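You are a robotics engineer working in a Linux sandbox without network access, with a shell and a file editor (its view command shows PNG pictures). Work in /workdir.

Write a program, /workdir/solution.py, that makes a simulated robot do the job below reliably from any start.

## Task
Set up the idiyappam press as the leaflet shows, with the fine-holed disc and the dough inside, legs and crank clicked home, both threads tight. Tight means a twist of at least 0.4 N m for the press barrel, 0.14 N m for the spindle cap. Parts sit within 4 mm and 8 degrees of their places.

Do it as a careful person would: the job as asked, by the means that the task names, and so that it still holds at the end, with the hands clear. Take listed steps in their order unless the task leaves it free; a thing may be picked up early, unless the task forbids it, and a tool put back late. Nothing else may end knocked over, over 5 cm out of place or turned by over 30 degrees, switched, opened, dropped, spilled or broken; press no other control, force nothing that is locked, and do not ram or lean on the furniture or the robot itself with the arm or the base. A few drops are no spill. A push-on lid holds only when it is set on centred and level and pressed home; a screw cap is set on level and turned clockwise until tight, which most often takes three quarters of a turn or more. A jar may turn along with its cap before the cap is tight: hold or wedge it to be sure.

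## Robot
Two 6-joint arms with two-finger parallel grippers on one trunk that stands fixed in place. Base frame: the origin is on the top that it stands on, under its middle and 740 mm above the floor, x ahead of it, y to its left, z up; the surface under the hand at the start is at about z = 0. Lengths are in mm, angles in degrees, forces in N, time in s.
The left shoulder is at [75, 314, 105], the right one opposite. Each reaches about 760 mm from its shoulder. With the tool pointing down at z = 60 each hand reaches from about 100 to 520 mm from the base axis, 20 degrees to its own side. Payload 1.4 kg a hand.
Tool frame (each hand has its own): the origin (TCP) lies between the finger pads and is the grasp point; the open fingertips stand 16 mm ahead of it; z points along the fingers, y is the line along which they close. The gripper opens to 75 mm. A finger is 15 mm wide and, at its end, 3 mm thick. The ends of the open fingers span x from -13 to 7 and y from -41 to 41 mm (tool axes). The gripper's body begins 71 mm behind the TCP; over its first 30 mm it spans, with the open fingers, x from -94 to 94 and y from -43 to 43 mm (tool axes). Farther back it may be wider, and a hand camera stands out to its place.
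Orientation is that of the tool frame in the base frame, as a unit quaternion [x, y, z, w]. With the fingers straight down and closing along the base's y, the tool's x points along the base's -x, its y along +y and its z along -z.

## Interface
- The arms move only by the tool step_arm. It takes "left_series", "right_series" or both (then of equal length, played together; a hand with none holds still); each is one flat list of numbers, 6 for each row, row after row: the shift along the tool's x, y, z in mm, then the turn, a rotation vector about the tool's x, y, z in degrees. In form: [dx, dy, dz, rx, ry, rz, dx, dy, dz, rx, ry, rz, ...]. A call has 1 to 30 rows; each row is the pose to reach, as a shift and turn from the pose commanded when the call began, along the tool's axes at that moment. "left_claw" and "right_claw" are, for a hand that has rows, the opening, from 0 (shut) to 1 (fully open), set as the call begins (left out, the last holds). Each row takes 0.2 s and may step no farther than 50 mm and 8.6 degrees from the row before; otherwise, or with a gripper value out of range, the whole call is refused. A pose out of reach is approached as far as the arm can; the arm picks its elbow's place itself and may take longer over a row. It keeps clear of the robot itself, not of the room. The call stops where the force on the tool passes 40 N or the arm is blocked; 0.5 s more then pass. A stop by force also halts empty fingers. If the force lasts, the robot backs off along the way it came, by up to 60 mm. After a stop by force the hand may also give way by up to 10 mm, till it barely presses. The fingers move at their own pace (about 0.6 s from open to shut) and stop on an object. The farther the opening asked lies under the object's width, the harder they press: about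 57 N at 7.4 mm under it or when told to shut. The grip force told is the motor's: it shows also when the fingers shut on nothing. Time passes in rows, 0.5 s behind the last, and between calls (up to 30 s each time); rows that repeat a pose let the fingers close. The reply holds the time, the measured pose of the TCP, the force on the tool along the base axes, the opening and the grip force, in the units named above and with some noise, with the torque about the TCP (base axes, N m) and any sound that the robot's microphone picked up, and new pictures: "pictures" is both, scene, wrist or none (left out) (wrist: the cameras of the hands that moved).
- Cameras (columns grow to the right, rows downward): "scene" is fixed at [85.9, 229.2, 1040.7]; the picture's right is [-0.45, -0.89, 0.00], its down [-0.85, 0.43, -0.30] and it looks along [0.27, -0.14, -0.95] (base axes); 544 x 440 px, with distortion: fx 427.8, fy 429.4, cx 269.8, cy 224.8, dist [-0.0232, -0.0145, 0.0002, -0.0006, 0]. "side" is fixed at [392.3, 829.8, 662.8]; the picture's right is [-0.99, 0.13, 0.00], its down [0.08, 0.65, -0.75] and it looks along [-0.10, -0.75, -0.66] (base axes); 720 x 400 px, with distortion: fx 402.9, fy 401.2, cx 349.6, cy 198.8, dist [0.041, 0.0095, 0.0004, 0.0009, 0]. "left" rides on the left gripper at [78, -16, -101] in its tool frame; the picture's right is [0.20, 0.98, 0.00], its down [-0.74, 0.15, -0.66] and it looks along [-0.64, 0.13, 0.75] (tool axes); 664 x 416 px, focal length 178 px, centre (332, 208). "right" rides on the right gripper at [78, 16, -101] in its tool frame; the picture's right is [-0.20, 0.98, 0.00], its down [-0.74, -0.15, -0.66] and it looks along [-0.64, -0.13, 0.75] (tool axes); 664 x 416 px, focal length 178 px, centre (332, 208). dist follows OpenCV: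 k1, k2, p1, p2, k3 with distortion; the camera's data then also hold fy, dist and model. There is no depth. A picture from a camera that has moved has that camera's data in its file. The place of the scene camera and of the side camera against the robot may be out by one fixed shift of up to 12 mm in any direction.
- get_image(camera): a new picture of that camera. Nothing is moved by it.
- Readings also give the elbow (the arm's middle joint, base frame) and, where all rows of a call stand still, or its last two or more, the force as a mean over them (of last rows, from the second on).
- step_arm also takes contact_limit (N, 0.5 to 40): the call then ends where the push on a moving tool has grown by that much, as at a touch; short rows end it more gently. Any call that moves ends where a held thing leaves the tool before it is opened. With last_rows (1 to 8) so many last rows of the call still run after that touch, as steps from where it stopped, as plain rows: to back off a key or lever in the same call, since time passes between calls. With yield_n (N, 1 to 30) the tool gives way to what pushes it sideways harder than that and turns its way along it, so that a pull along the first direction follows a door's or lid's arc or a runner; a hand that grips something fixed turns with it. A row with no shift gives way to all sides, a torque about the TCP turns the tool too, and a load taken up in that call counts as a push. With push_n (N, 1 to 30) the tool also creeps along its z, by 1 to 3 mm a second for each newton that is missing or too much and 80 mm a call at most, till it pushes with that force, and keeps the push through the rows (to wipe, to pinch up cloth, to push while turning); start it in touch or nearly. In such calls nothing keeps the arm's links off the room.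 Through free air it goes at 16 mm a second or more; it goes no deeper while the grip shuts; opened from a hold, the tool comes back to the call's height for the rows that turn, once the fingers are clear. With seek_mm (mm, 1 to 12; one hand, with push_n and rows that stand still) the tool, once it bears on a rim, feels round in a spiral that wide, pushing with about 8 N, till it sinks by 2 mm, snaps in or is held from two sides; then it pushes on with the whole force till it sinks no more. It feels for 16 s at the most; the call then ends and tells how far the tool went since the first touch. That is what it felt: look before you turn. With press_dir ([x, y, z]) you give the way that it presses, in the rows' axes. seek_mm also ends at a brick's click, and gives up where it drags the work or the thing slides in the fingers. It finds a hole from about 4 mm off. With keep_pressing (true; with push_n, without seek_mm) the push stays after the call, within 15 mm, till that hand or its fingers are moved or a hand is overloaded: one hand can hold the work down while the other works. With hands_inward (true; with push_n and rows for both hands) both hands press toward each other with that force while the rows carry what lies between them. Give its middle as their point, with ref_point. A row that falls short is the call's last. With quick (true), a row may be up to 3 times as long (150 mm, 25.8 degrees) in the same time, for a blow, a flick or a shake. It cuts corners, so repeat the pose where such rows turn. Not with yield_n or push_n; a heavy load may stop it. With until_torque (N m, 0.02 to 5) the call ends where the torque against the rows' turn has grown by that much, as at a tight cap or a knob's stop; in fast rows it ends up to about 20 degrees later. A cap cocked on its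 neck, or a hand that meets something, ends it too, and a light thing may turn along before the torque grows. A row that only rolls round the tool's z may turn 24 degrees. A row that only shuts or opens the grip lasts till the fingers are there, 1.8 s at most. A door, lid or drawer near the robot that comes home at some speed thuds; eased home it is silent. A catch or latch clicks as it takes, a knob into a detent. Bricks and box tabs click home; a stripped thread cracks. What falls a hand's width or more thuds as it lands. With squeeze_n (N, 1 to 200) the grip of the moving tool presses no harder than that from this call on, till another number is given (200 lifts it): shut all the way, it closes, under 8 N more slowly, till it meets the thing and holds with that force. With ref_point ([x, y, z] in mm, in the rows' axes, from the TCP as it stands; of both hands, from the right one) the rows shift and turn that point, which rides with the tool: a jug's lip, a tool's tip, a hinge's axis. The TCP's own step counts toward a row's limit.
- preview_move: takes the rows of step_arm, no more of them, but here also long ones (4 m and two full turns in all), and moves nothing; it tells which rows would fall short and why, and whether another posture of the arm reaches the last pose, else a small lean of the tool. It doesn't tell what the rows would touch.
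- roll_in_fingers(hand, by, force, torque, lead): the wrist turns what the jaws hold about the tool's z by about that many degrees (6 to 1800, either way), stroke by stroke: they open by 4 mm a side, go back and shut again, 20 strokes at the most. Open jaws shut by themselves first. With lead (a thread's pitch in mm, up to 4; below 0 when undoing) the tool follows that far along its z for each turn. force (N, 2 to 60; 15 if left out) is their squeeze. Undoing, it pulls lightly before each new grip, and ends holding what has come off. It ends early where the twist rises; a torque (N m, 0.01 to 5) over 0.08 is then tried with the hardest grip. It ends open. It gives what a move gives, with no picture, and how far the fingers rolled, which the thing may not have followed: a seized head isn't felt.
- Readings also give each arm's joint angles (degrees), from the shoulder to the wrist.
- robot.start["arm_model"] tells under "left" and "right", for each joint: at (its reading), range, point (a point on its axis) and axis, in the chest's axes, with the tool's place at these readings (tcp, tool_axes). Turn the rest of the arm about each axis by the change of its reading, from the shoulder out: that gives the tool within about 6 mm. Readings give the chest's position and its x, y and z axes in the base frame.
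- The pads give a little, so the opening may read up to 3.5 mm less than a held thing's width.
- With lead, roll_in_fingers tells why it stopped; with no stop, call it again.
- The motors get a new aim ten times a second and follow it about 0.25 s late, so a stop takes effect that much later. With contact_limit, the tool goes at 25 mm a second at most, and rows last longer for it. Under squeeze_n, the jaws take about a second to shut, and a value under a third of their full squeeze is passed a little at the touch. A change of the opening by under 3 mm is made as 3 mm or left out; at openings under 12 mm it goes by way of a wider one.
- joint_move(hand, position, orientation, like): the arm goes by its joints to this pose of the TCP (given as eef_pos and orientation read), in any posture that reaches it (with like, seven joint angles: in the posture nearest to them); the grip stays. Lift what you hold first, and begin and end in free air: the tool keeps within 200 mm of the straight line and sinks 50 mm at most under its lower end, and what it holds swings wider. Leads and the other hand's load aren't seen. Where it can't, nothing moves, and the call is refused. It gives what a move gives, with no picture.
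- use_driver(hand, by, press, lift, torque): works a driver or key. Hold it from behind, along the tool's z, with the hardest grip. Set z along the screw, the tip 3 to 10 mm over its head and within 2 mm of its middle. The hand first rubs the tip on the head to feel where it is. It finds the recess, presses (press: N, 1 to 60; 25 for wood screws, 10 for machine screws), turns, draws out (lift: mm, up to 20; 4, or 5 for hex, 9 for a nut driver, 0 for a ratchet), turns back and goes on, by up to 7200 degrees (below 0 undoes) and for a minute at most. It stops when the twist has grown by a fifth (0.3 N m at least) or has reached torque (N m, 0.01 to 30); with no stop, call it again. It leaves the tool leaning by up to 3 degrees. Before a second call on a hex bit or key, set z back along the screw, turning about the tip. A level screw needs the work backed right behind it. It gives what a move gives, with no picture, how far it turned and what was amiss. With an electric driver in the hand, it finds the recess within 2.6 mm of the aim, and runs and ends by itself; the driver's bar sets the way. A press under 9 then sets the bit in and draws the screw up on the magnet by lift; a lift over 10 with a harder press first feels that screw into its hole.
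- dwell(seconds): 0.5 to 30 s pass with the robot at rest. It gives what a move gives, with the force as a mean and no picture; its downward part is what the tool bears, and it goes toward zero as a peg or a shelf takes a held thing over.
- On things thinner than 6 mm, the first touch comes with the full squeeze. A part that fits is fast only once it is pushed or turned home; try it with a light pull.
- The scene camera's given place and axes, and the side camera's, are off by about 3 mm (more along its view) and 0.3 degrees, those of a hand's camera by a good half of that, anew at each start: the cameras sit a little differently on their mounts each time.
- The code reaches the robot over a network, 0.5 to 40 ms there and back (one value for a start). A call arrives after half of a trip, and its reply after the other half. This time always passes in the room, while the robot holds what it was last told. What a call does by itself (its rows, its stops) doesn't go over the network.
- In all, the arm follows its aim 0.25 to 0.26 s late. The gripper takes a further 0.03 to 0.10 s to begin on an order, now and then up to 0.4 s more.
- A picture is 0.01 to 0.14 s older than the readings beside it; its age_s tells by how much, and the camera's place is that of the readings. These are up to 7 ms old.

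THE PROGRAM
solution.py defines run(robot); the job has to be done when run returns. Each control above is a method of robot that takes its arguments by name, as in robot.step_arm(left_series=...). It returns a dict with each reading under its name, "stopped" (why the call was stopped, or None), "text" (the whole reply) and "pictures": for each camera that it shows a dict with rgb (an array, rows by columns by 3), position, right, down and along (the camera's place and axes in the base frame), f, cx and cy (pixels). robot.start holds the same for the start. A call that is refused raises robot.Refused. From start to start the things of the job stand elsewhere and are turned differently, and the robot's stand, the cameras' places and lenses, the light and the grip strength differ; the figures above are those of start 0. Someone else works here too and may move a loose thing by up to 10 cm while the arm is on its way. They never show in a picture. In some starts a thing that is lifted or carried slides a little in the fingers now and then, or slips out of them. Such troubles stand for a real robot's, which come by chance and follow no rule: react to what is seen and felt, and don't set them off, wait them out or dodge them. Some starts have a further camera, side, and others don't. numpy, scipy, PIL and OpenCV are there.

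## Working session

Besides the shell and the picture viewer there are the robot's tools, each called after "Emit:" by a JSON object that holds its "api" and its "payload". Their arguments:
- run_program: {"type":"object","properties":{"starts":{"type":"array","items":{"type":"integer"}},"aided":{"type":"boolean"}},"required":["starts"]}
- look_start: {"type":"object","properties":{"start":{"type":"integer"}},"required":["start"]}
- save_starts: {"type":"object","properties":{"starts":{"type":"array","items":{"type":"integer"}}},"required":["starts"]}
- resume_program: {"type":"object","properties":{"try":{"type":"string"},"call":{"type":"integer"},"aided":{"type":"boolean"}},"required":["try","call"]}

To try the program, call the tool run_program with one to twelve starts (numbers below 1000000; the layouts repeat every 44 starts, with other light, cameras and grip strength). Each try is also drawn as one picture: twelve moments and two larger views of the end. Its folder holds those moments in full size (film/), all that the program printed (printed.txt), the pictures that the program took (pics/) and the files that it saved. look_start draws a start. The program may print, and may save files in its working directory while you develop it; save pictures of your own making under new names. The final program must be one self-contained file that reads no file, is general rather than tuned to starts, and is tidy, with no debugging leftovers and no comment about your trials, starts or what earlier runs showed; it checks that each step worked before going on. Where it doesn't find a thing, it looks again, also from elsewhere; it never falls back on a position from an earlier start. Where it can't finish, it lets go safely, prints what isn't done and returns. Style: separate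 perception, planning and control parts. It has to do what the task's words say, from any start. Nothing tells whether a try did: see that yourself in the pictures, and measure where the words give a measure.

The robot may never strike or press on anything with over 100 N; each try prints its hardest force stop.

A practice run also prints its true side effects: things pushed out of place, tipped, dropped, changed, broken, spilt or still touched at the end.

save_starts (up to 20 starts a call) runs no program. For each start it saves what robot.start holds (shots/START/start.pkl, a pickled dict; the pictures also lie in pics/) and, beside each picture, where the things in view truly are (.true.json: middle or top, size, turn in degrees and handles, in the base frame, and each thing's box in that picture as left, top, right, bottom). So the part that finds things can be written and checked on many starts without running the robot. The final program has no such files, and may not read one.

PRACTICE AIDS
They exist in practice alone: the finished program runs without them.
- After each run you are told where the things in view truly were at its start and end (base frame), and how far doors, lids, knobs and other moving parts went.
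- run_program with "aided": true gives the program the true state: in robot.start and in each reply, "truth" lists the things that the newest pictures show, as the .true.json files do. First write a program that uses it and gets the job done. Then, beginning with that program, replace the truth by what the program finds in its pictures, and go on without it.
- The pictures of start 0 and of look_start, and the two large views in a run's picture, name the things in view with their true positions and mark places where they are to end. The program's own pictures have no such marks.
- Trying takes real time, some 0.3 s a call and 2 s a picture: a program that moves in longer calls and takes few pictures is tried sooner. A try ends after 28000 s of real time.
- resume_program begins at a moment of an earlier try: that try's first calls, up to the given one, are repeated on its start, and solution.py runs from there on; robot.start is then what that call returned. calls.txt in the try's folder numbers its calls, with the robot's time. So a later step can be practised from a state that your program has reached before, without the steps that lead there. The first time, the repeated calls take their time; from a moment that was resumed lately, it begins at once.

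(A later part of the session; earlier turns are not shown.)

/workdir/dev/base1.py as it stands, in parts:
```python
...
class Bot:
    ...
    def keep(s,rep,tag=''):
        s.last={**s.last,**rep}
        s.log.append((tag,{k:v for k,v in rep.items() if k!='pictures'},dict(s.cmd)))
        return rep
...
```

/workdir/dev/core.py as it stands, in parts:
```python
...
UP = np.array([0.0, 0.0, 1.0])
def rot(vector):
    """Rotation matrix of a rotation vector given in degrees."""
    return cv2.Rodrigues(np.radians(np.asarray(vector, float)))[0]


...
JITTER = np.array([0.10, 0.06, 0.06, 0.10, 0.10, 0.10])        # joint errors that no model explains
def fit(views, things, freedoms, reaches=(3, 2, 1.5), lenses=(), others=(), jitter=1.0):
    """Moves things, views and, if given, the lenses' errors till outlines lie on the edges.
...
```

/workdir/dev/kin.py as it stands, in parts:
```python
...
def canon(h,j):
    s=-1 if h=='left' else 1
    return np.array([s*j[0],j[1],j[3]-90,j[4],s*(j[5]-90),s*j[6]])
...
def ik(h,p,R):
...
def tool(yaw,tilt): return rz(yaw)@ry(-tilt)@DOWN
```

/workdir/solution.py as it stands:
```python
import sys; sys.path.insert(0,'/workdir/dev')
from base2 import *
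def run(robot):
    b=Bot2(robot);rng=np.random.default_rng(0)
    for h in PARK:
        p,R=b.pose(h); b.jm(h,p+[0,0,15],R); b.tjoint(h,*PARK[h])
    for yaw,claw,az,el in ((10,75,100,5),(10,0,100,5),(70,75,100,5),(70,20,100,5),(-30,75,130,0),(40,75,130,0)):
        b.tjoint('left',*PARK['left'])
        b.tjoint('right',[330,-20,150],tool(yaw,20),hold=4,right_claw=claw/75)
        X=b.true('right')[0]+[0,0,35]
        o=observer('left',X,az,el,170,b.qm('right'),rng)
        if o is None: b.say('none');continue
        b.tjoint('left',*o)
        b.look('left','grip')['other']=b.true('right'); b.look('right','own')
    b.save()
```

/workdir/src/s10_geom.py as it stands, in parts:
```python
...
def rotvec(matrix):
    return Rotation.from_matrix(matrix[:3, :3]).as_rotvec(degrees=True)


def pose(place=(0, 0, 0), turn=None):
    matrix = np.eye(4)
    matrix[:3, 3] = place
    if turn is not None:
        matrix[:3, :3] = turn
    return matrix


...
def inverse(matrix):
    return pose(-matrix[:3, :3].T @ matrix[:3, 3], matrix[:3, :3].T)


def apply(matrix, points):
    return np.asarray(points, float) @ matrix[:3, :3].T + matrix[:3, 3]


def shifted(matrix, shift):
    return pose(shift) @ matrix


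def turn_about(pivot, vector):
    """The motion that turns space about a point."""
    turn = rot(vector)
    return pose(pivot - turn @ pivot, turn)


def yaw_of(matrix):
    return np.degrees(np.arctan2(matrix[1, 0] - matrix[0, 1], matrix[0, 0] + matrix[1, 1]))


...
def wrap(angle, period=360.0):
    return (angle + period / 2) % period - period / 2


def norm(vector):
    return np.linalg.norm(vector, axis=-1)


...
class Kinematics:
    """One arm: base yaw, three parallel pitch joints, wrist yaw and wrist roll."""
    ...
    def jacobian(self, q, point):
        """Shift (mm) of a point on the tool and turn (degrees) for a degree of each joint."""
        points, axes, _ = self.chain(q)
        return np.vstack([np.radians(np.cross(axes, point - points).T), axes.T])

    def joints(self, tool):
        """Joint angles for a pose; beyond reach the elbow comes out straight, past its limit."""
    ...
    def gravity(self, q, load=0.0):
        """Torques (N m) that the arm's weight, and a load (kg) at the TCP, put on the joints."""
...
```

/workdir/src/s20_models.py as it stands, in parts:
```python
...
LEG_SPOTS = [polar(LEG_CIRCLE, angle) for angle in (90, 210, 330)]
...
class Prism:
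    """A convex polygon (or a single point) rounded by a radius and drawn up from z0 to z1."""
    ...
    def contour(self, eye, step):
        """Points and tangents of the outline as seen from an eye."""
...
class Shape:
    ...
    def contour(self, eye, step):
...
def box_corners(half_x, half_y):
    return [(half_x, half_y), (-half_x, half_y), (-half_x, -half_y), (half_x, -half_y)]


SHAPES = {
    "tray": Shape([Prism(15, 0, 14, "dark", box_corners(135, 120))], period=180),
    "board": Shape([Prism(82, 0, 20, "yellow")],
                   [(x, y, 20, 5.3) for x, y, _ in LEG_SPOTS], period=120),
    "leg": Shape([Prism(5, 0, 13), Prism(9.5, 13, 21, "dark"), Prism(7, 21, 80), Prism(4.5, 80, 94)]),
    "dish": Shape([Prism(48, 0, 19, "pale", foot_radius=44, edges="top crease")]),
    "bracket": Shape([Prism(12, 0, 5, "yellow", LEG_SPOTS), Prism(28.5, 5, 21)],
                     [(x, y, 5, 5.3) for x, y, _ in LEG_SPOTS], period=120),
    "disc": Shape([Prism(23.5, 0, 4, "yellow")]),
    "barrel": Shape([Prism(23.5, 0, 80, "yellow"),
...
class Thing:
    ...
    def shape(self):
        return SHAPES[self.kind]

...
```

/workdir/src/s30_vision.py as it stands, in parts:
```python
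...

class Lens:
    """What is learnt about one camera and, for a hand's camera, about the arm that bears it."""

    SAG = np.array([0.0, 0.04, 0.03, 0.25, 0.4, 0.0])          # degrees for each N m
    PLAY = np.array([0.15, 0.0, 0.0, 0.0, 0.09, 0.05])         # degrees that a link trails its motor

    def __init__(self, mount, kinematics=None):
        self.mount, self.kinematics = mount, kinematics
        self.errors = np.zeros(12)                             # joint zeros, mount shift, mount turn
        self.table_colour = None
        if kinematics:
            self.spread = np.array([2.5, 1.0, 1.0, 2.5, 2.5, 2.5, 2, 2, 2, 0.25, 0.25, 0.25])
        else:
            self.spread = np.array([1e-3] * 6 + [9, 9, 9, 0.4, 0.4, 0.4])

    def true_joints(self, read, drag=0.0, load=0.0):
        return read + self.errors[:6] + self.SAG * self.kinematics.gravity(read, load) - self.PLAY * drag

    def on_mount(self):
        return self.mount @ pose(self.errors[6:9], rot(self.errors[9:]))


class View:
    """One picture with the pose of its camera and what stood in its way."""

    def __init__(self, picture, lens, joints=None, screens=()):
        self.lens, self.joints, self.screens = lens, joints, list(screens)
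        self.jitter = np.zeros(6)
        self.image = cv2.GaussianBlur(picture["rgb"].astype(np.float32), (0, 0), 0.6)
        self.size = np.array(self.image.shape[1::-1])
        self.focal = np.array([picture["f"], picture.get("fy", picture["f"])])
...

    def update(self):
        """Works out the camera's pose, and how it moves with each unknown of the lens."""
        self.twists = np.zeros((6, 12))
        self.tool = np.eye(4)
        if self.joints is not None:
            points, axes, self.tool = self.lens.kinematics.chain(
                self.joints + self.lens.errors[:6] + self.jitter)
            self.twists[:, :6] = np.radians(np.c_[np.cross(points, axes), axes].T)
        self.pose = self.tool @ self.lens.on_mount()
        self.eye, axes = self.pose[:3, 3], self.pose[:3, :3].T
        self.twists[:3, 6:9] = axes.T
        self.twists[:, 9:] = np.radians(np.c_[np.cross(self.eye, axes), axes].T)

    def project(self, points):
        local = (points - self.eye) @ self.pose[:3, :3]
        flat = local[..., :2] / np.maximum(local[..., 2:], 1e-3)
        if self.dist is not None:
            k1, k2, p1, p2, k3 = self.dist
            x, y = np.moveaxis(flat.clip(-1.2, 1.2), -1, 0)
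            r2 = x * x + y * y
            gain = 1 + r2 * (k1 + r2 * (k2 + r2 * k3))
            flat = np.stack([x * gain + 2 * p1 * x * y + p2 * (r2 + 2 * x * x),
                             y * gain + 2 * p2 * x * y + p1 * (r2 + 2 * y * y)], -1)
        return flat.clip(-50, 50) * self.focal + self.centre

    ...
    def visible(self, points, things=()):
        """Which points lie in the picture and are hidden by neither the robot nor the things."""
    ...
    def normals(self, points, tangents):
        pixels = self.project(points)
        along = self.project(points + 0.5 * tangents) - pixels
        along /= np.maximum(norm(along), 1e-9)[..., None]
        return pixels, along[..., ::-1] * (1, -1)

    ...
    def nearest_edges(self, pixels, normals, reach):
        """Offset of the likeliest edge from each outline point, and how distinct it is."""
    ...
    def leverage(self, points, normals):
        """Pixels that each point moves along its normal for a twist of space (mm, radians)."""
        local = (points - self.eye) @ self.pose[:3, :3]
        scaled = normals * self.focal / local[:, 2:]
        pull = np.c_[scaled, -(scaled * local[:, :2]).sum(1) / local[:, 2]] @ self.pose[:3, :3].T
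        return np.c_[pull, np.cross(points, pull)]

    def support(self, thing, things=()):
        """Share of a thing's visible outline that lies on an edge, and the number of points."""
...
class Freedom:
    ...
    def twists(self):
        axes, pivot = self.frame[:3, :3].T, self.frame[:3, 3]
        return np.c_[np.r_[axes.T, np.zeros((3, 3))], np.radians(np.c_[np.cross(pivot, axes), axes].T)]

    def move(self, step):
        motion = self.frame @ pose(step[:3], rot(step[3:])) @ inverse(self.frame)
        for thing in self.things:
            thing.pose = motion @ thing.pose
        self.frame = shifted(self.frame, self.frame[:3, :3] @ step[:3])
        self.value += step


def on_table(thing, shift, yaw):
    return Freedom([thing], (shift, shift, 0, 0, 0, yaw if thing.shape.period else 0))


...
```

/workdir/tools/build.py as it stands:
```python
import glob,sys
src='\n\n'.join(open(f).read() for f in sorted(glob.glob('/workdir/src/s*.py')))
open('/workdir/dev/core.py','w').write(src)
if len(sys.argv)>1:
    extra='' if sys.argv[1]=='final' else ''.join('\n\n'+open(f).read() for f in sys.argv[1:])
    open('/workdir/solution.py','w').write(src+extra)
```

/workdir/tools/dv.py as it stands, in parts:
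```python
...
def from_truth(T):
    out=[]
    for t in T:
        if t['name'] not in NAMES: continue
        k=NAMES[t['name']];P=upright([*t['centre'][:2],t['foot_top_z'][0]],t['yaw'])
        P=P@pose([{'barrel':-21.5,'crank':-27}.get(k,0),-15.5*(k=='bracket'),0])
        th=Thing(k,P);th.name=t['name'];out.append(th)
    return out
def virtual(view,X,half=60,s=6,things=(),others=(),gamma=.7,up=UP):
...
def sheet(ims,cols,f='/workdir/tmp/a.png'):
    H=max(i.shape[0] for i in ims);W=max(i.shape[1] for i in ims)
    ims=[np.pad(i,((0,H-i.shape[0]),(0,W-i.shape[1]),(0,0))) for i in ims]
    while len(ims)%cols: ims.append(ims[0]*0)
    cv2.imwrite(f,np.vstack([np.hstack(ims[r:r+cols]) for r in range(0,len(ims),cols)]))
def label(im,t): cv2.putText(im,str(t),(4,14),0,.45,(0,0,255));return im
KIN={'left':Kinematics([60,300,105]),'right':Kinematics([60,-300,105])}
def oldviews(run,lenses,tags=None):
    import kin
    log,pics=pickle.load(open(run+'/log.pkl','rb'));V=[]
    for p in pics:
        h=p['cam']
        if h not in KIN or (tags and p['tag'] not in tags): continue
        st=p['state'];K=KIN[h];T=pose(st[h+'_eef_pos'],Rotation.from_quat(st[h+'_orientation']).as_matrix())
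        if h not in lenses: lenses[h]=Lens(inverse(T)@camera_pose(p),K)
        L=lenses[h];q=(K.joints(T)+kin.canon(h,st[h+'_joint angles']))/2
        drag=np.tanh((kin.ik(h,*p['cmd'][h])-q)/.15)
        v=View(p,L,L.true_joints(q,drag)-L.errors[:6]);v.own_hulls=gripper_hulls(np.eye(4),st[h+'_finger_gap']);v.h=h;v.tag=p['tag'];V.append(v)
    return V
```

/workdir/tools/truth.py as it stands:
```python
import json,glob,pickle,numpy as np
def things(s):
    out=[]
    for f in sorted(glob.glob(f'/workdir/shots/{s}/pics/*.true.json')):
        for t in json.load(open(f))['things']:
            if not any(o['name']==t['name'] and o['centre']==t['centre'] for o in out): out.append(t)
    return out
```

View /workdir/tmp/a.png

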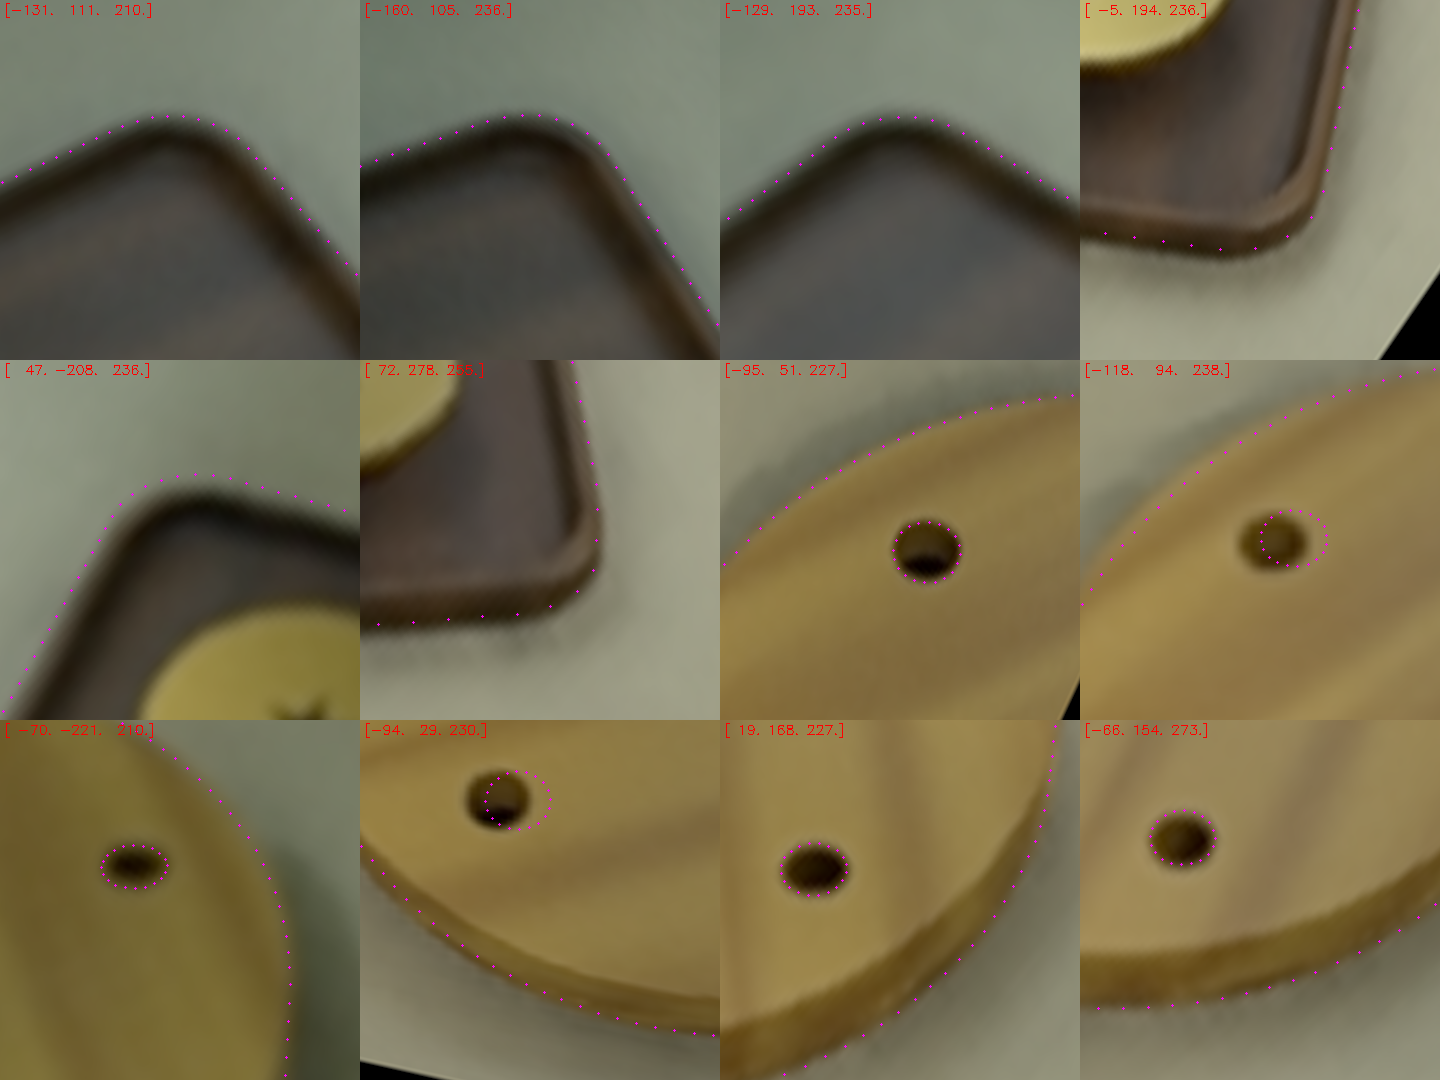

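```bash
cd /workdir; cat > tmp/c2.py <<'E'
import sys; sys.path.insert(0,'/workdir/tools')
from dv import *
import truth
s=int(sys.argv[1])
lenses,V,T=pickle.load(open(f'tmp/cal{s}.pkl','rb'))
T0=from_truth(truth.things(s))
use=[t for t in T if t.kind in('tray','board','bracket','disc')]
for v in V: v.jitter*=1
def resid():
    R={}
    for v in V:
        for t in use:
            p,tg,src=v.contour(t,T)
            if len(p)<20: continue
            X=apply(t.pose,p);px,n=v.normals(X,tg@t.pose[:3,:3].T);o,c=v.nearest_edges(px,n,2)
            out=np.cross(tg,UP)@t.pose[:3,:3].T;lev=(v.leverage(X,n)[:,:3]*out).sum(1)
            for i in range(len(p)):
                if c[i]>.6 and abs(lev[i])>.3: R.setdefault((t.kind,min(src[i],2),round(p[i,2])if abs(tg[i,2])<.5 else -1),[]).append((o[i]/lev[i],o[i]))
    for k in sorted(R): print('  ',k,len(R[k]),'radial mm %.2f  mad px %.2f'%(np.median(np.array(R[k])[:,0]),np.median(abs(np.array(R[k])[:,1]))))
for f in (177.5,):
    fit(V,use,[on_table(t,3,1) for t in use],(4,3,3,2,2,1.5,1.5),[],T,jitter=30)
    resid()
    A=np.array([t.place for t in use]);B=np.array([t0.place for t,t0 in zip(T,T0) if t in use])
    M,_=cv2.estimateAffinePartial2D(A[:,:2].copy(),B[:,:2].copy(),method=cv2.LMEDS);print('scale',norm(M[:,0]),np.degrees(np.arctan2(M[1,0],M[0,0])))
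    print((A[:,:2]@M[:,:2].T+M[:,2]-B[:,:2]).ravel(),[t.kind for t in use])
for h in lenses: print(np.array([v.jitter for v in V if v.h==h]).std(0))
pickle.dump((lenses,V,T),open(f'tmp/free{s}.pkl','wb'))
E
python3 tmp/c2.py 0 > tmp/o1 & python3 tmp/c2.py 3 > tmp/o2; wait; cat tmp/o1 tmp/o2
```

```text
   ('board', np.int64(0), 0) 1425 radial mm 0.22  mad px 0.33
   ('board', np.int64(0), 20) 3117 radial mm 0.28  mad px 0.30
   ('board', np.int64(1), 20) 835 radial mm -0.34  mad px 0.35
   ('board', np.int64(2), 20) 1380 radial mm -0.25  mad px 0.41
   ('bracket', np.int64(0), 0) 326 radial mm -0.00  mad px 0.36
   ('bracket', np.int64(0), 5) 1081 radial mm 0.13  mad px 0.19
   ('bracket', np.int64(1), 5) 168 radial mm 0.65  mad px 0.50
   ('bracket', np.int64(1), 21) 309 radial mm 0.42  mad px 0.59
   ('bracket', 2, 5) 832 radial mm -0.46  mad px 0.50
   ('disc', np.int64(0), 0) 663 radial mm -0.33  mad px 0.45
   ('disc', np.int64(0), 4) 777 radial mm 0.02  mad px 0.19
   ('tray', np.int64(0), 0) 1953 radial mm -0.03  mad px 0.23
   ('tray', np.int64(0), 14) 8485 radial mm -0.06  mad px 0.13
scale 0.9891780050595733 0.7145137777705003
[-0.1  -0.08  0.52  0.12 -0.08  0.35 -0.75 -0.33  0.38 -0.17 -0.54  0.07  0.56  0.03] ['board', 'bracket', 'disc', 'tray', 'disc', 'tray', 'disc']
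[0.23 0.77 1.19 0.7  0.29 0.29]
[0.78 0.58 0.89 0.58 0.47 0.71]
   ('board', np.int64(0), 0) 1290 radial mm 0.37  mad px 0.45
   ('board', np.int64(0), 20) 3176 radial mm 0.18  mad px 0.21
   ('board', np.int64(1), 20) 923 radial mm -0.08  mad px 0.22
   ('board', np.int64(2), 20) 1196 radial mm -0.17  mad px 0.37
   ('bracket', np.int64(0), 0) 849 radial mm -0.01  mad px 0.30
   ('bracket', np.int64(0), 5) 1288 radial mm 0.21  mad px 0.24
   ('bracket', np.int64(1), 5) 418 radial mm 0.47  mad px 0.48
   ('bracket', np.int64(1), 21) 661 radial mm 0.41  mad px 0.70
   ('bracket', np.int64(2), 5) 1396 radial mm -0.51  mad px 0.47
   ('disc', np.int64(0), 0) 479 radial mm -0.88  mad px 0.62
   ('disc', np.int64(0), 4) 519 radial mm -0.23  mad px 0.29
   ('tray', np.int64(0), 0) 1860 radial mm -0.25  mad px 0.26
   ('tray', np.int64(0), 14) 9344 radial mm -0.04  mad px 0.13
scale 0.9860145354062729 0.15387756827762564
[ 0.43  0.53  0.49 -0.09  0.03 -0.6  -0.34 -0.31 -0.53  1.99 -0.22 -1.37  0.13 -0.16] ['board', 'bracket', 'disc', 'tray', 'tray', 'disc', 'disc']
[0.51 0.61 0.77 0.43 0.37 0.4 ]
[0.42 0.54 0.93 0.6  0.35 0.34]
```

```bash
cd /workdir; cat > tools/shapefit.py <<'E'
from dv import *
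def shapefit(sets,rounds,jitter=30,sr=2.,sz=2.,lens=False,fixed=(),adj=None,verbose=True):
    """sets: list of (views,things,freedoms,others). unknown (dr,dz) per edge group"""
    adj={} if adj is None else adj;cnt={}
    for reach in rounds:
        pairs=[]
        for V,T,F,O in sets:
            for v in V:
                for t in T:
                    p,tg,src=v.contour(t,[*T,*O])
                    if len(p)<10: continue
                    ns=len(t.shape.solids);keys=[];out=np.zeros_like(p);ax=np.zeros_like(p)
                    for i in range(len(p)):
                        if src[i]>=ns:
                            hh=t.shape.holes[src[i]-ns];keys.append((t.kind,'hole',f'z{hh[2]}r{hh[3]}'));out[i]=np.cross(tg[i],UP);ax[i]=UP;continue
                        so=t.shape.solids[src[i]];Rf=so.frame[:3,:3];l=apply(inverse(so.frame),p[i]);tl=tg[i]@Rf
                        if abs(tl[2])>.5:
                            d=l-so.corners[np.argmin(norm(so.corners[:,:2]-l[:2]))];d[2]=0;out[i]=Rf@d/norm(d);keys.append((t.kind,str(src[i]),'side'))
                        else:
                            out[i]=Rf@np.cross(tl,UP);ax[i]=Rf[:,2];keys.append((t.kind,str(src[i]),'top' if abs(l[2]-so.z1)<.01 else 'foot'))
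                    for k in keys: adj.setdefault(k,np.zeros(2))
                    pairs.append((v,t,F,p,tg,keys,out,ax))
        Fs=[f for s in sets for f in s[2]];Vs=list({id(v):v for s in sets for v in s[0]}.values());Ls=list({id(v.lens):v.lens for v in Vs}.values()) if lens else []
        K=list(adj);sp=[f.spread for f in Fs]+[JITTER*jitter]*len(Vs)+[l.spread for l in Ls]+[np.array([1e-3,1e-3] if k in fixed or k[0] in fixed else [sr,1e-3 if k[2]=='side' else sz]) for k in K]
        b=np.cumsum([0]+[len(x) for x in sp]);slot={(o if isinstance(o,tuple) else id(o)):np.arange(b[i],b[i+1]) for i,o in enumerate([*Fs,*Vs,*Ls,*K])};prior=np.concatenate(sp)**-2.
        for it in range(3):
            val=np.concatenate([f.value for f in Fs]+[v.jitter for v in Vs]+[l.errors for l in Ls]+[adj[k] for k in K]);H=np.diag(prior);g=-prior*val;cnt={}
            for v,t,F,p,tg,keys,out,ax in pairs:
                a=np.array([adj[k] for k in keys]);R=t.pose[:3,:3];X=apply(t.pose,p+out*a[:,:1]+ax*a[:,1:])
                px,n=v.normals(X,tg@R.T);o,c=v.nearest_edges(px,n,reach);w=c/(1+(o/(.35*reach))**2)*min(1,60/len(p))/(.3*reach)**2
                lev=v.leverage(X,n);bl=[(id(f),f.twists()) for f in F if t in f.things]+[(id(v),-v.twists[:,:6])]+([(id(v.lens),-v.twists)] if lens else [])
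                rows=[lev@np.hstack([x for _,x in bl])];idx=[slot[k] for k,_ in bl]
                for k in set(keys):
                    m=np.array([x==k for x in keys]);rows.append(np.c_[(lev[:,:3]*(out@R.T)).sum(1),(lev[:,:3]*(ax@R.T)).sum(1)]*m[:,None]);idx.append(slot[k]);cnt.setdefault(k,[]).extend(zip(o[m],c[m]))
                rows=np.hstack(rows);idx=np.concatenate(idx);H[np.ix_(idx,idx)]+=rows.T@(rows*w[:,None]);g[idx]+=rows.T@(w*o)
            st=np.linalg.solve(H,g)
            for f in Fs: f.move(st[slot[id(f)]])
            for l in Ls: l.errors+=st[slot[id(l)]]
            for v in Vs: v.jitter+=st[slot[id(v)]];v.update()
            for k in K: adj[k]=adj[k]+st[slot[k]]
    sd=np.sqrt(np.diag(np.linalg.inv(H)))
    if verbose:
      for k in sorted(cnt):
        a=np.array(cnt[k]);print(k,'dr,dz',adj[k],'sd',sd[slot[k]],'n',len(a),'mad %.2f clear %.2f'%(np.median(abs(a[:,0])),a[:,1].mean()))
    return adj
E
cat > tmp/c3.py <<'E'
import sys; sys.path.insert(0,'/workdir/tools')
from shapefit import *
import truth
sets=[];keep=[]
for s in (0,3):
    lenses,V,T=pickle.load(open(f'tmp/free{s}.pkl','rb'));T0=from_truth(truth.things(s));F=[];use=[]
    for t,t0 in zip(T,T0):
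        if t.kind in('tray','board','bracket','disc'):
            f=on_table(t,.3,.3);f.value[:2]=(t.place-t0.place)[:2];f.value[5]=wrap(yaw_of(t.pose)-yaw_of(t0.pose))*(t.kind!='disc');F.append(f);use.append(t)
    sets.append((V,use,F,T));keep.append((lenses,V,T))
adj=shapefit(sets,(2,2,2,1.5,1.5,1.5),sz=1.,fixed=[('board','hole','x')])
for (l,V,T),s in zip(keep,(0,3)): pickle.dump((l,V,T),open(f'tmp/free{s}b.pkl','wb'))
for S in sets: print([str(f.value[[0,1,5]]) for f in S[2]])
E
time python3 tmp/c3.py
```

```text
('board', '0', 'foot') dr,dz [-0.06  1.  ] sd [0.04 0.25] n 2823 mad 0.12 clear 0.90
('board', '0', 'side') dr,dz [-0.28  0.  ] sd [0.04 0.  ] n 589 mad 0.31 clear 0.85
('board', '0', 'top') dr,dz [-0.31  0.02] sd [0.03 0.24] n 6743 mad 0.12 clear 0.81
('board', 'hole', 'z20r5.3') dr,dz [-0.12  0.  ] sd [0.01 0.24] n 4492 mad 0.14 clear 0.98
('bracket', '0', 'foot') dr,dz [-0.63 -0.15] sd [0.04 0.24] n 1315 mad 0.32 clear 0.92
('bracket', '0', 'side') dr,dz [-0.2  0. ] sd [0.09 0.  ] n 38 mad 0.10 clear 0.97
('bracket', '0', 'top') dr,dz [-0.13  0.16] sd [0.03 0.24] n 2646 mad 0.10 clear 0.97
('bracket', '1', 'foot') dr,dz [0.37 0.03] sd [0.05 0.25] n 803 mad 0.16 clear 0.76
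('bracket', '1', 'side') dr,dz [0.49 0.  ] sd [0.04 0.  ] n 301 mad 0.26 clear 0.79
('bracket', '1', 'top') dr,dz [0.48 0.44] sd [0.04 0.25] n 1262 mad 0.18 clear 0.74
('bracket', 'hole', 'z5r5.3') dr,dz [-0.52 -0.18] sd [0.02 0.24] n 2596 mad 0.18 clear 0.97
('disc', '0', 'foot') dr,dz [0.24 3.93] sd [0.03 0.24] n 1464 mad 0.09 clear 0.99
('disc', '0', 'side') dr,dz [0.23 0.  ] sd [0.05 0.  ] n 61 mad 0.11 clear 0.99
('disc', '0', 'top') dr,dz [0.25 0.5 ] sd [0.02 0.24] n 1707 mad 0.09 clear 0.98
('tray', '0', 'foot') dr,dz [-0.48  2.01] sd [0.05 0.24] n 4285 mad 0.11 clear 0.98
('tray', '0', 'side') dr,dz [-0.31  0.  ] sd [0.05 0.  ] n 312 mad 0.12 clear 0.97
('tray', '0', 'top') dr,dz [-0.05 -3.14] sd [0.04 0.24] n 20193 mad 0.09 clear 0.98
['[-0.05 -0.32 -0.17]', '[0.35 0.39 0.05]', '[-0.41  0.29  0.  ]', '[-0.04 -0.75  0.29]', '[-0.13 -0.06 -0.  ]', '[-0.12  0.6   0.02]', '[ 0.31 -0.34 -0.  ]']
['[ 0.04 -0.06 -0.12]', '[-0.1   0.    0.31]', '[ 0.06 -0.13 -0.  ]', '[0.45 0.21 0.29]', '[-0.07  0.27 -0.11]', '[ 0.09 -0.16 -0.  ]', '[ 0.02 -0.11 -0.  ]']
real	0m28.500s
user	0m27.084s
sys	0m0.812s
```

```bash
cd /workdir; python3 - <<'E'
s=open('src/s20_models.py').read()
s=s.replace('Prism(15, 0, 14, "dark", box_corners(135, 120))','Prism(14.8, 1.8, 10.7, "dark", box_corners(135, 120))')
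s=s.replace('Prism(82, 0, 20, "yellow")','Prism(81.8, 0.8, 20, "yellow")').replace('(x, y, 20, 5.3)','(x, y, 20, 5.2)')
s=s.replace('[Prism(12, 0, 5, "yellow", LEG_SPOTS), Prism(28.5, 5, 21)]','[Prism(11.9, 0, 5, "yellow", LEG_SPOTS, edges="top crease"), Prism(29, 5, 21)]').replace('(x, y, 5, 5.3)','(x, y, 5, 4.8)')
s=s.replace('Prism(23.5, 0, 4, "yellow")','Prism(23.7, 0, 4.2, "yellow", edges="top crease")')
open('src/s20_models.py','w').write(s)
E
python3 tools/build.py
cat > tmp/c4.py <<'E'
import sys; sys.path.insert(0,'/workdir/tools')
from dv import *
import truth
s=int(sys.argv[1])
lenses,V,T=pickle.load(open(f'tmp/free{s}b.pkl','rb'));T0=from_truth(truth.things(s))
use=[t for t in T if t.kind in('tray','board','bracket','disc')]
for j in (10,3,1.5,1):
    fit(V,use,[on_table(t,10,3) for t in use],(3,2) if j>1 else (2,1.5,1.5),list(lenses.values()),T,jitter=j)
for h,L in lenses.items(): print(h,L.errors,np.std([v.jitter for v in V if v.h==h],0))
for t,p in zip(T,T0):
    if t in use: print(t.kind,t.place-p.place,round(wrap(yaw_of(t.pose)-yaw_of(p.pose)),2),np.round(np.median([s for s,n in (v.support(t,T) for v in V) if n>30]),2))
pickle.dump((lenses,V,T),open(f'tmp/cal{s}.pkl','wb'))
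E
python3 tmp/c4.py 0 > tmp/o1 & python3 tmp/c4.py 3 > tmp/o2; wait; cat tmp/o1 tmp/o2
```

```text
right [-2.6   0.15 -0.52  2.4  -1.55 -2.23 -2.13 -0.88  1.26 -0.36 -0.17 -0.08] [0.07 0.07 0.05 0.06 0.07 0.08]
left [-2.07 -0.19 -0.38 -3.4  -1.16 -1.28 -1.43  1.84  4.1   0.02 -0.1  -0.05] [0.11 0.05 0.03 0.05 0.15 0.11]
board [  6.45 -10.63  -0.  ] -2.29 0.8
bracket [15.65 -7.14 -0.  ] -2.09 0.78
disc [-2.66 -5.92  0.  ] 0.0 0.95
tray [ -3.61 -10.26  -0.  ] -1.82 0.91
disc [-5.33 -5.8   0.  ] -0.0 0.94
tray [17.45 -8.79  0.  ] -2.1 0.88
disc [ 0.97 -7.04  0.  ] -0.0 0.93
right [-0.05  0.18 -0.8  -1.69  0.3   0.26  0.17  1.96 -2.46 -0.35 -0.07 -0.06] [0.08 0.08 0.05 0.05 0.18 0.07]
left [ 0.24  0.08 -0.45 -1.96  0.74  0.76 -1.14  0.92  2.32 -0.11  0.03  0.08] [0.07 0.06 0.04 0.04 0.12 0.08]
board [ 9.49 -0.85 -0.  ] -0.12 0.86
bracket [ 9.43 -0.86 -0.  ] 0.32 0.87
disc [ 9.84 -0.85  0.  ] -0.0 0.97
tray [ 9.97 -0.48  0.  ] 0.3 0.92
tray [ 9.6  -0.65  0.  ] -0.08 0.91
disc [ 9.89 -0.8   0.  ] -0.0 0.98
disc [ 9.77 -0.89  0.  ] -0.0 0.97
```

```bash
cd /workdir; cat > tmp/c5.py <<'E'
import sys; sys.path.insert(0,'/workdir/tools')
from dv import *
import kin
from scipy.optimize import least_squares
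s=int(sys.argv[1])
lenses,V,T=pickle.load(open(f'tmp/free{s}b.pkl','rb'))
use=[t for t in T if t.kind in('tray','board','bracket','disc')]
fit(V,use,[on_table(t,.05,.05) for t in use],(2,1.5,1.5),[],T,jitter=30)
log,pics=pickle.load(open(f'runs/004_start{s}/log.pkl','rb'));pics=[p for p in pics if p['tag']=='cal']
for h in ('right','left'):
    D=[];K=KIN[h]
    for v,p in zip(V,pics):
        if v.h!=h: continue
        H=np.zeros((6,6))
        for t in use:
            P,tg,_=v.contour(t,T)
            if len(P)<10: continue
            X=apply(t.pose,P);px,n=v.normals(X,tg@t.pose[:3,:3].T);o,c=v.nearest_edges(px,n,1.5);L=v.leverage(X,n)
            L=np.c_[L[:,:3],np.radians(np.cross(X-v.eye,L[:,:3]))];H+=L.T@(L*(c/(1+(o/.5)**2))[:,None])*min(1,30/len(P))/.3**2
        st=p['state'];Tt=pose(st[h+'_eef_pos'],Rotation.from_quat(st[h+'_orientation']).as_matrix());q=(K.joints(Tt)+kin.canon(h,st[h+'_joint angles']))/2
        J=K.jacobian(q,v.eye);C=np.linalg.inv(H+1e-6*np.eye(6))+J@J.T*.04**2
        D.append((v.pose.copy(),q,np.tanh((kin.ik(h,*p['cmd'][h])-q)/.15),K.gravity(q),np.linalg.cholesky(np.linalg.inv(C)).T))
    names=dict(off=(0,6,3),mount=(6,9,2),mrot=(9,12,.3),base=(12,15,15),btilt=(15,17,1),sag=(17,23,.5),play=(23,29,.3),link=(29,34,5),gsign=(34,40,.3))
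    for use_ in (['off','mount','mrot'],['off','mount','mrot','base'],['off','mount','mrot','base','sag','play'],['off','mount','mrot','base','sag','play','gsign'],list(names)):
        sg=np.full(40,1e-4)
        for k in use_: sg[names[k][0]:names[k][1]]=names[k][2]
        def res(x):
            w=x*sg;out=[];K2=Kinematics(K.base+w[12:15]);K2.SHOULDER=(20+w[29],0,0);K2.UPPER_ARM=(0,0,264+w[30]);K2.FOREARM=(245+w[31],0,60);K2.WRIST=(74+w[32],w[33],0)
            for P,q,dr,g,W in D:
                C=turn_about(K.base,[w[15],w[16],0])@K2.tool(q+w[:6]+(w[17:23]+('sag' not in use_)*Lens.SAG)*g-(w[23:29]+('play' not in use_)*Lens.PLAY)*dr+w[34:]*np.tanh(g/.04))@lenses[h].mount@pose(w[6:9],rot(w[9:12]))
                out.append(W@np.r_[C[:3,3]-P[:3,3],rotvec(C[:3,:3]@P[:3,:3].T)])
            return np.r_[np.ravel(out),x]
        r=least_squares(res,np.zeros(40),max_nfev=10,loss='soft_l1',f_scale=2);w=r.x*sg
        print(s,h,'cost %.0f'%r.cost,*[f'{k}{w[names[k][0]:names[k][1]]}' for k in use_])
E
python3 tmp/c5.py 0 > tmp/o1 & python3 tmp/c5.py 3 > tmp/o2; wait; cat tmp/o1 tmp/o2 | tr -s ' '
```

```text
0 right cost 412 off[-1.02 0.99 -1.49 2.26 -1.59 -2.8 ] mount[-2.13 1.23 1.7 ] mrot[-0.15 -0.15 -0.03]
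0 right cost 180 off[-0.72 0.02 -0.88 2.82 -1.55 -2.49] mount[-2.15 0.52 -0.23] mrot[-0.35 -0.16 -0.04] base[ 7.27 1.42 -4.16]
0 right cost 159 off[-0.68 -0.51 0.03 2.52 -1.49 -2.44] mount[-2.23 -0.21 0.11] mrot[-0.26 -0.13 -0.02] base[ 7.67 1.43 -2.97] sag[ 0. 0.09 -0.1 0.58 0.02 0.01] play[0.15 0.05 0.01 0.01 0.06 0.05]
0 right cost 155 off[-0.66 -0.5 0.34 2.45 -1.48 -2.42] mount[-2.13 -0.14 0.12] mrot[-0.28 -0.13 -0.02] base[ 7.7 1.26 -2.89] sag[-0. 0.09 -0.15 0.49 -0.21 0. ] play[ 0.15 0.04 -0. 0.01 0.06 0.05] gsign[ 0. -0. 0. 0.08 0.04 0.04]
0 right cost 73 off[-0.63 0.09 -0.37 2.52 -2.02 -2.28] mount[-2.19 -0.15 0.67] mrot[-0.19 -0.18 -0.05] base[ 8.65 -0.18 -4.3 ] btilt[-0.27 -0.66] sag[-0. 0.05 -0.01 0.25 0.14 -0. ] play[0.15 0.05 0.02 0.02 0.05 0.03] link[-1.66 0.25 1.39 -0.67 -0.66] gsign[-0. 0. -0. 0.11 0.01 -0.03]
0 left cost 2039 off[-0.78 -0.77 0.42 -2.65 -1.2 -2.05] mount[-0.16 -0.32 0.18] mrot[-0.01 0.02 0. ]
0 left cost 390 off[ 0.1 -0.07 -0.55 -3.37 -1.14 -1.24] mount[-1.38 1.78 2.99] mrot[-0.02 -0.1 -0.03] base[-14.81 -1.6 -0.55]
0 left cost 497 off[-0.04 0.74 -0.79 -2.81 -1.19 -1.32] mount[-0.86 0.9 1.45] mrot[-0. -0.05 -0.01] base[-14.38 -1.45 -2.5 ] sag[-0. -0.02 -0.1 0.03 -0.01 0. ] play[ 0.09 0.01 -0.02 0.03 -0.02 0.07]
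0 left cost 328 off[ 0.05 0.11 -0.96 -3.64 -1.19 -1.29] mount[-1.37 0.57 5.01] mrot[ 0.06 -0.14 -0.07] base[-15.33 -1.14 2.61] sag[ 0. -0.01 0.19 -0.01 -0.23 -0. ] play[ 0.17 -0.03 -0. 0.01 0.01 0.05] gsign[-0. 0. -0.01 0.11 0.14 -0.02]
0 left cost 786 off[ 0.05 -0.13 -0.81 -1.99 -1.01 -1.23] mount[-0.2 0.07 0.29] mrot[-0.01 0. -0. ] base[-9.57 -2.96 -5.5 ] btilt[ 0.07 -0.18] sag[ 0. 0.02 -0.11 -0. -0. -0. ] play[ 0.02 -0.01 -0.01 0.01 -0. 0.02] link[ 0.08 -0.51 0.31 0.73 -0.43] gsign[ 0. -0. -0.01 -0.01 -0. -0. ]
3 right cost 721 off[ 0.31 -1.02 -0.46 -0.78 0.34 0.63] mount[-0.04 -4.06 -1.83] mrot[-0.41 -0.16 -0.15]
3 right cost 298 off[-0.25 0.01 -0.36 -2.01 0.25 0.07] mount[-0.91 0.58 -1.96] mrot[-0.33 -0.08 -0.01] base[-9.22 2.99 2.61]
3 right cost 279 off[-0.24 -0.08 1.45 -2.37 0.31 0.08] mount[-1.21 -1.02 -0.87] mrot[-0.38 -0.04 0.03] base[-8.92 3.19 5.65] sag[ 0. 0.04 -0.25 0.73 2.19 0. ] play[ 0.11 0. -0.01 -0. 0.05 0.07]
3 right cost 258 off[-0.2 -0.03 1.46 -2.4 0.38 0.12] mount[-1.15 -1.1 -0.51] mrot[-0.44 0.01 0.07] base[-9.04 2.98 6.05] sag[ 0. 0.04 -0.25 0.66 -0.3 0. ] play[ 0.12 -0.01 -0.03 -0. 0.06 0.06] gsign[ 0. -0. 0.01 0.11 0.25 0.02]
3 right cost 74 off[-0.15 0.6 0.12 -1.98 -0.05 0.27] mount[-0.58 2.4 -2.23] mrot[-0.12 -0.09 -0.04] base[-8.6 1.28 1.06] btilt[-0.08 -1.22] sag[-0. 0.05 -0.02 0.33 0.24 -0.01] play[ 0.1 0.01 -0. 0.02 0.08 0.07] link[-0.03 -0.06 0.53 1.58 -0.73] gsign[ 0. 0.01 0. 0.04 0.1 -0.08]
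3 left cost 681 off[-0.46 -1.24 1.12 -2.06 0.44 0.15] mount[ 0.09 -0.63 0.41] mrot[-0.17 -0.01 -0.01]
3 left cost 351 off[ 0.07 -0.14 -0.62 -1.64 0.56 0.67] mount[-0.02 0.07 0.26] mrot[-0.03 -0.02 -0.01] base[-6.43 -0.83 -1.91]
3 left cost 171 off[ 0.24 -0.63 -0.43 -2.2 0.69 0.78] mount[-0.73 -0.24 2.48] mrot[0.01 0. 0.05] base[-8.36 -0.22 1.15] sag[-0. 0.09 0.1 0.49 -0.72 0.01] play[ 0.18 0.04 0.01 -0.01 0.09 0.06]
3 left cost 170 off[ 0.23 -0.64 -0.47 -2.25 0.68 0.77] mount[-0.7 -0.11 2.33] mrot[0.05 0.01 0.06] base[-8.35 -0.19 0.97] sag[-0. 0.1 0.11 0.46 -0.36 0.01] play[ 0.18 0.05 0.01 -0.01 0.09 0.06] gsign[ 0. -0.01 -0. 0.04 -0.07 0.06]
3 left cost 69 off[ 0.33 -0.03 -0.31 -2.02 1.05 0.71] mount[-0.52 0.59 2.3 ] mrot[ 0.05 -0.07 -0.03] base[-7.28 1.66 -2.09] btilt[ 0.2 -0.65] sag[ 0. 0.05 0.07 0.2 -0.04 -0. ] play[0.17 0.02 0.02 0. 0.1 0.07] link[-0.25 0.99 0.83 -0.45 -1.05] gsign[-0. -0. -0. 0.12 -0.03 -0. ]
```

```bash
cd /workdir; python3 - <<'E'
s=open('src/s30_vision.py').read()
a=s.index('class Lens:');b=s.index('class View:')
s=s[:a]+'''class Rig:
    """What is learnt about one camera and, for a hand's camera, about the arm that bears it."""

    SAG = np.array([0.0, 0.05, 0.02, 0.35, 0.3, 0.0])          # degrees for each N m
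    PLAY = np.array([0.14, 0.03, 0.01, 0.02, 0.08, 0.06])      # degrees that a link trails its motor
    ARM_SPREAD = (1, 1, 1, 2.5, 2.5, 2.5, 2, 2, 2, 0.2, 0.2, 0.2, 10, 8, 4, 0.8, 0.8, 0.01)
    FIXED_SPREAD = (1e-3,) * 6 + (8, 8, 8, 0.4, 0.4, 0.4) + (1e-3,) * 6

    def __init__(self, mount, kinematics=None):
        self.mount, self.kinematics = mount, kinematics
        self.errors = np.zeros(18)     # joint zeros; shift and turn of the camera; of the arm's foot
        self.spread = np.array(self.ARM_SPREAD if kinematics else self.FIXED_SPREAD, float)
        self.table_colour = None

    def bend(self, q, drag=0.0, load=0.0):
        """How far the links lie from their motors, by weight and by play in the gears."""
        return self.SAG * self.kinematics.gravity(q, load) - self.PLAY * drag

    def foot(self):
        return shifted(turn_about(self.kinematics.base, self.errors[15:]), self.errors[12:15])

    def camera(self):
        return self.mount @ pose(self.errors[6:9], rot(self.errors[9:12]))

    def chain(self, q):
        """As the kinematics' chain, with the errors taken in."""
        points, axes, tool = self.kinematics.chain(q + self.errors[:6])
        foot = self.foot()
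        return apply(foot, points), axes @ foot[:3, :3].T, foot @ tool


def twists_about(pivot, axes):
    """Twists (columns) of a mm along each axis, then of a degree about each axis."""
    return np.c_[np.r_[axes.T, np.zeros((3, 3))], np.radians(np.c_[np.cross(pivot, axes), axes].T)]


'''+s[b:]
a=s.index('    def update(self):');b=s.index('    def project(')
s=s[:a]+'''    def update(self):
        """Works out the camera's pose, and how it moves with each unknown of the rig."""
        self.twists = np.zeros((6, 18))
        self.tool = np.eye(4)
        if self.joints is not None:
            points, axes, self.tool = self.rig.chain(self.joints + self.jitter)
            self.twists[:, :6] = np.radians(np.c_[np.cross(points, axes), axes].T)
            self.twists[:, 12:] = twists_about(points[0], np.eye(3))
        self.pose = self.tool @ self.rig.camera()
        self.eye = self.pose[:3, 3]
        self.twists[:, 6:12] = twists_about(self.eye, self.pose[:3, :3].T)

'''+s[b:]
s=s.replace('''        axes, pivot = self.frame[:3, :3].T, self.frame[:3, 3]
        return np.c_[np.r_[axes.T, np.zeros((3, 3))], np.radians(np.c_[np.cross(pivot, axes), axes].T)]''','''        return twists_about(self.frame[:3, 3], self.frame[:3, :3].T)''')
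s=s.replace("lenses'","rigs'").replace('lenses','rigs').replace('lens','rig')
open('src/s30_vision.py','w').write(s)
s=open('tools/dv.py').read()
s=s.replace('Lens(','Rig(').replace('L.true_joints(q,drag)-L.errors[:6]','q+L.bend(q,drag)')
open('tools/dv.py','w').write(s)
s=open('tools/shapefit.py').read().replace('v.lens','v.rig');open('tools/shapefit.py','w').write(s)
E
python3 tools/build.py
cat > tmp/c4.py <<'E'
import sys; sys.path.insert(0,'/workdir/tools')
from dv import *
import truth
s=int(sys.argv[1])
ini={0:{'right':[-.63,.09,-.37,2.52,-2.02,-2.28,-2.19,-.15,.67,-.19,-.18,-.05,8.65,-.18,-4.3,-.27,-.66,0],'left':[0,0,-.5,-3.5,-1.2,-1.3,-1.3,.6,3,0,-.1,0,-14.8,-1.4,-1,0,-.5,0]},
3:{'right':[-.15,.6,.12,-1.98,-.05,.27,-.58,2.4,-2.2,-.12,-.09,-.04,-8.6,1.28,1.06,-.08,-1.22,0],'left':[.33,-.03,-.31,-2.02,1.05,.71,-.52,.59,2.3,.05,-.07,-.03,-7.28,1.66,-2.09,.2,-.65,0]}}[s]
rigs={};V=oldviews(f'runs/004_start{s}',rigs,['cal'])
for h in rigs: rigs[h].errors[:]=ini[h]
for v in V: v.update()
T=from_truth(truth.things(s));T0=from_truth(truth.things(s))
use=[t for t in T if t.kind in('tray','board','bracket','disc')]
fit(V,use,[],(6,4),list(rigs.values()),T)
fit(V,use,[on_table(t,.4,.4) for t in use],(3,2,1.5,1.5),list(rigs.values()),T)
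for h,L in rigs.items(): print(h,L.errors,np.std([v.jitter for v in V if v.h==h],0))
rest=[t for t in T if t not in use]
fit(V,rest+use,[on_table(t,.5,.5) for t in rest],(2,1.5),[],T)
for t,p in zip(T,T0):
    print(t.kind,(t.place-p.place)[:2],round(wrap(yaw_of(t.pose)-yaw_of(p.pose)),2),np.round(np.median([s for s,n in (v.support(t,T) for v in V) if n>30]),2),end='; ')
pickle.dump((rigs,V,T),open(f'tmp/cal{s}.pkl','wb'))
E
python3 tmp/c4.py 0 > tmp/o1 & python3 tmp/c4.py 3 > tmp/o2; wait; cat tmp/o1; echo; cat tmp/o2
cat > tmp/c6.py <<'E'
import sys; sys.path.insert(0,'/workdir/tools')
from dv import *
ims=[]
for k,zc,half in (('leg',47,55),('barrel',40,55),('cap',35,45),('crank',18,50),('piston',12,30),('dish',10,55)):
  for s in (0,3):
    rigs,V,T=pickle.load(open(f'tmp/cal{s}.pkl','rb'))
    t=[t for t in T if t.kind==k][0];X=apply(t.pose,(25*(k in('crank',)),0,zc))
    vs=[v for v in V if v.visible(X+np.array([[0,0,zc],[0,0,-zc],[25,0,0],[-25,0,0],[0,25,0],[0,-25,0]])).all()]
    def merit(v):
        d=v.eye-X;return np.hypot(*d[:2])/norm(d)/((X-v.eye)@v.pose[:3,2])
    v=max(vs,key=merit);ims.append(label(virtual(v,X,half,190/half,[t]),np.round(v.eye-X)))
sheet(ims,4)
E
python3 tmp/c6.py
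```

```text
right [-0.65  0.01 -0.27  2.45 -1.97 -2.3  -2.38  0.3   0.54 -0.18 -0.11 -0.04  8.69 -0.43 -3.26 -0.26 -0.66 -0.  ] [0.06 0.03 0.02 0.04 0.03 0.05]
left [ -0.05   0.14  -0.12  -3.44  -1.17  -1.39  -0.85   0.76   4.94   0.06  -0.1   -0.08 -14.47  -1.16   0.67  -0.11  -0.71  -0.  ] [0.05 0.03 0.02 0.05 0.04 0.05]
board [-0.19 -0.32] -0.14 0.81; dish [ 0.72 -0.53] 0.0 0.81; bracket [0.19 0.25] 0.04 0.77; disc [-0.29  0.4 ] -0.0 0.95; dough [-0.38 -0.41] -0.0 0.57; piston [ 0.28 -0.33] -0.0 0.74; leg [0.63 1.42] 0.0 0.59; leg [0.71 0.48] 0.0 0.59; leg [-0.05  0.61] -0.0 0.6; barrel [-0.53  0.16] 0.77 0.54; cap [0.7  0.04] -0.0 0.55; crank [-0.17 -0.44] 0.14 0.63; tray [ 0.1  -0.79] 0.33 0.95; disc [0.02 0.14] 0.0 0.94; tray [-0.18  0.67] 0.07 0.93; disc [ 0.35 -0.34] -0.0 0.93; 
right [-0.18  0.65 -0.06 -2.11 -0.03  0.22 -0.91  1.36 -1.46 -0.03 -0.07 -0.04 -8.5   1.28  0.91 -0.07 -1.26 -0.  ] [0.06 0.02 0.01 0.03 0.04 0.03]
left [ 0.3  -0.02  0.06 -2.03  1.07  0.68 -0.54  0.32  2.48 -0.03 -0.04 -0.02 -7.38  0.54 -0.15  0.21 -0.67  0.  ] [0.06 0.02 0.01 0.03 0.03 0.03]
board [-0.21 -0.15] -0.12 0.86; dish [ 0.95 -0.4 ] -0.0 0.73; bracket [-0.25 -0.23] 0.32 0.87; disc [0.08 0.02] -0.0 0.97; dough [0.49 0.11] 0.0 0.6; piston [ 0.35 -0.06] 0.0 0.82; leg [1.07 0.55] 0.0 0.56; leg [1.29 0.38] 0.0 0.57; leg [0.55 0.21] 0.0 0.57; barrel [0.58 0.21] 0.46 0.67; cap [ 0.45 -0.41] 0.0 0.6; crank [-0.12  0.17] -0.17 0.64; tray [0.38 0.18] 0.3 0.95; tray [-0.1   0.12] -0.11 0.94; disc [0.1  0.11] -0.0 0.98; disc [ 0.03 -0.06] -0.0 0.97; 
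```

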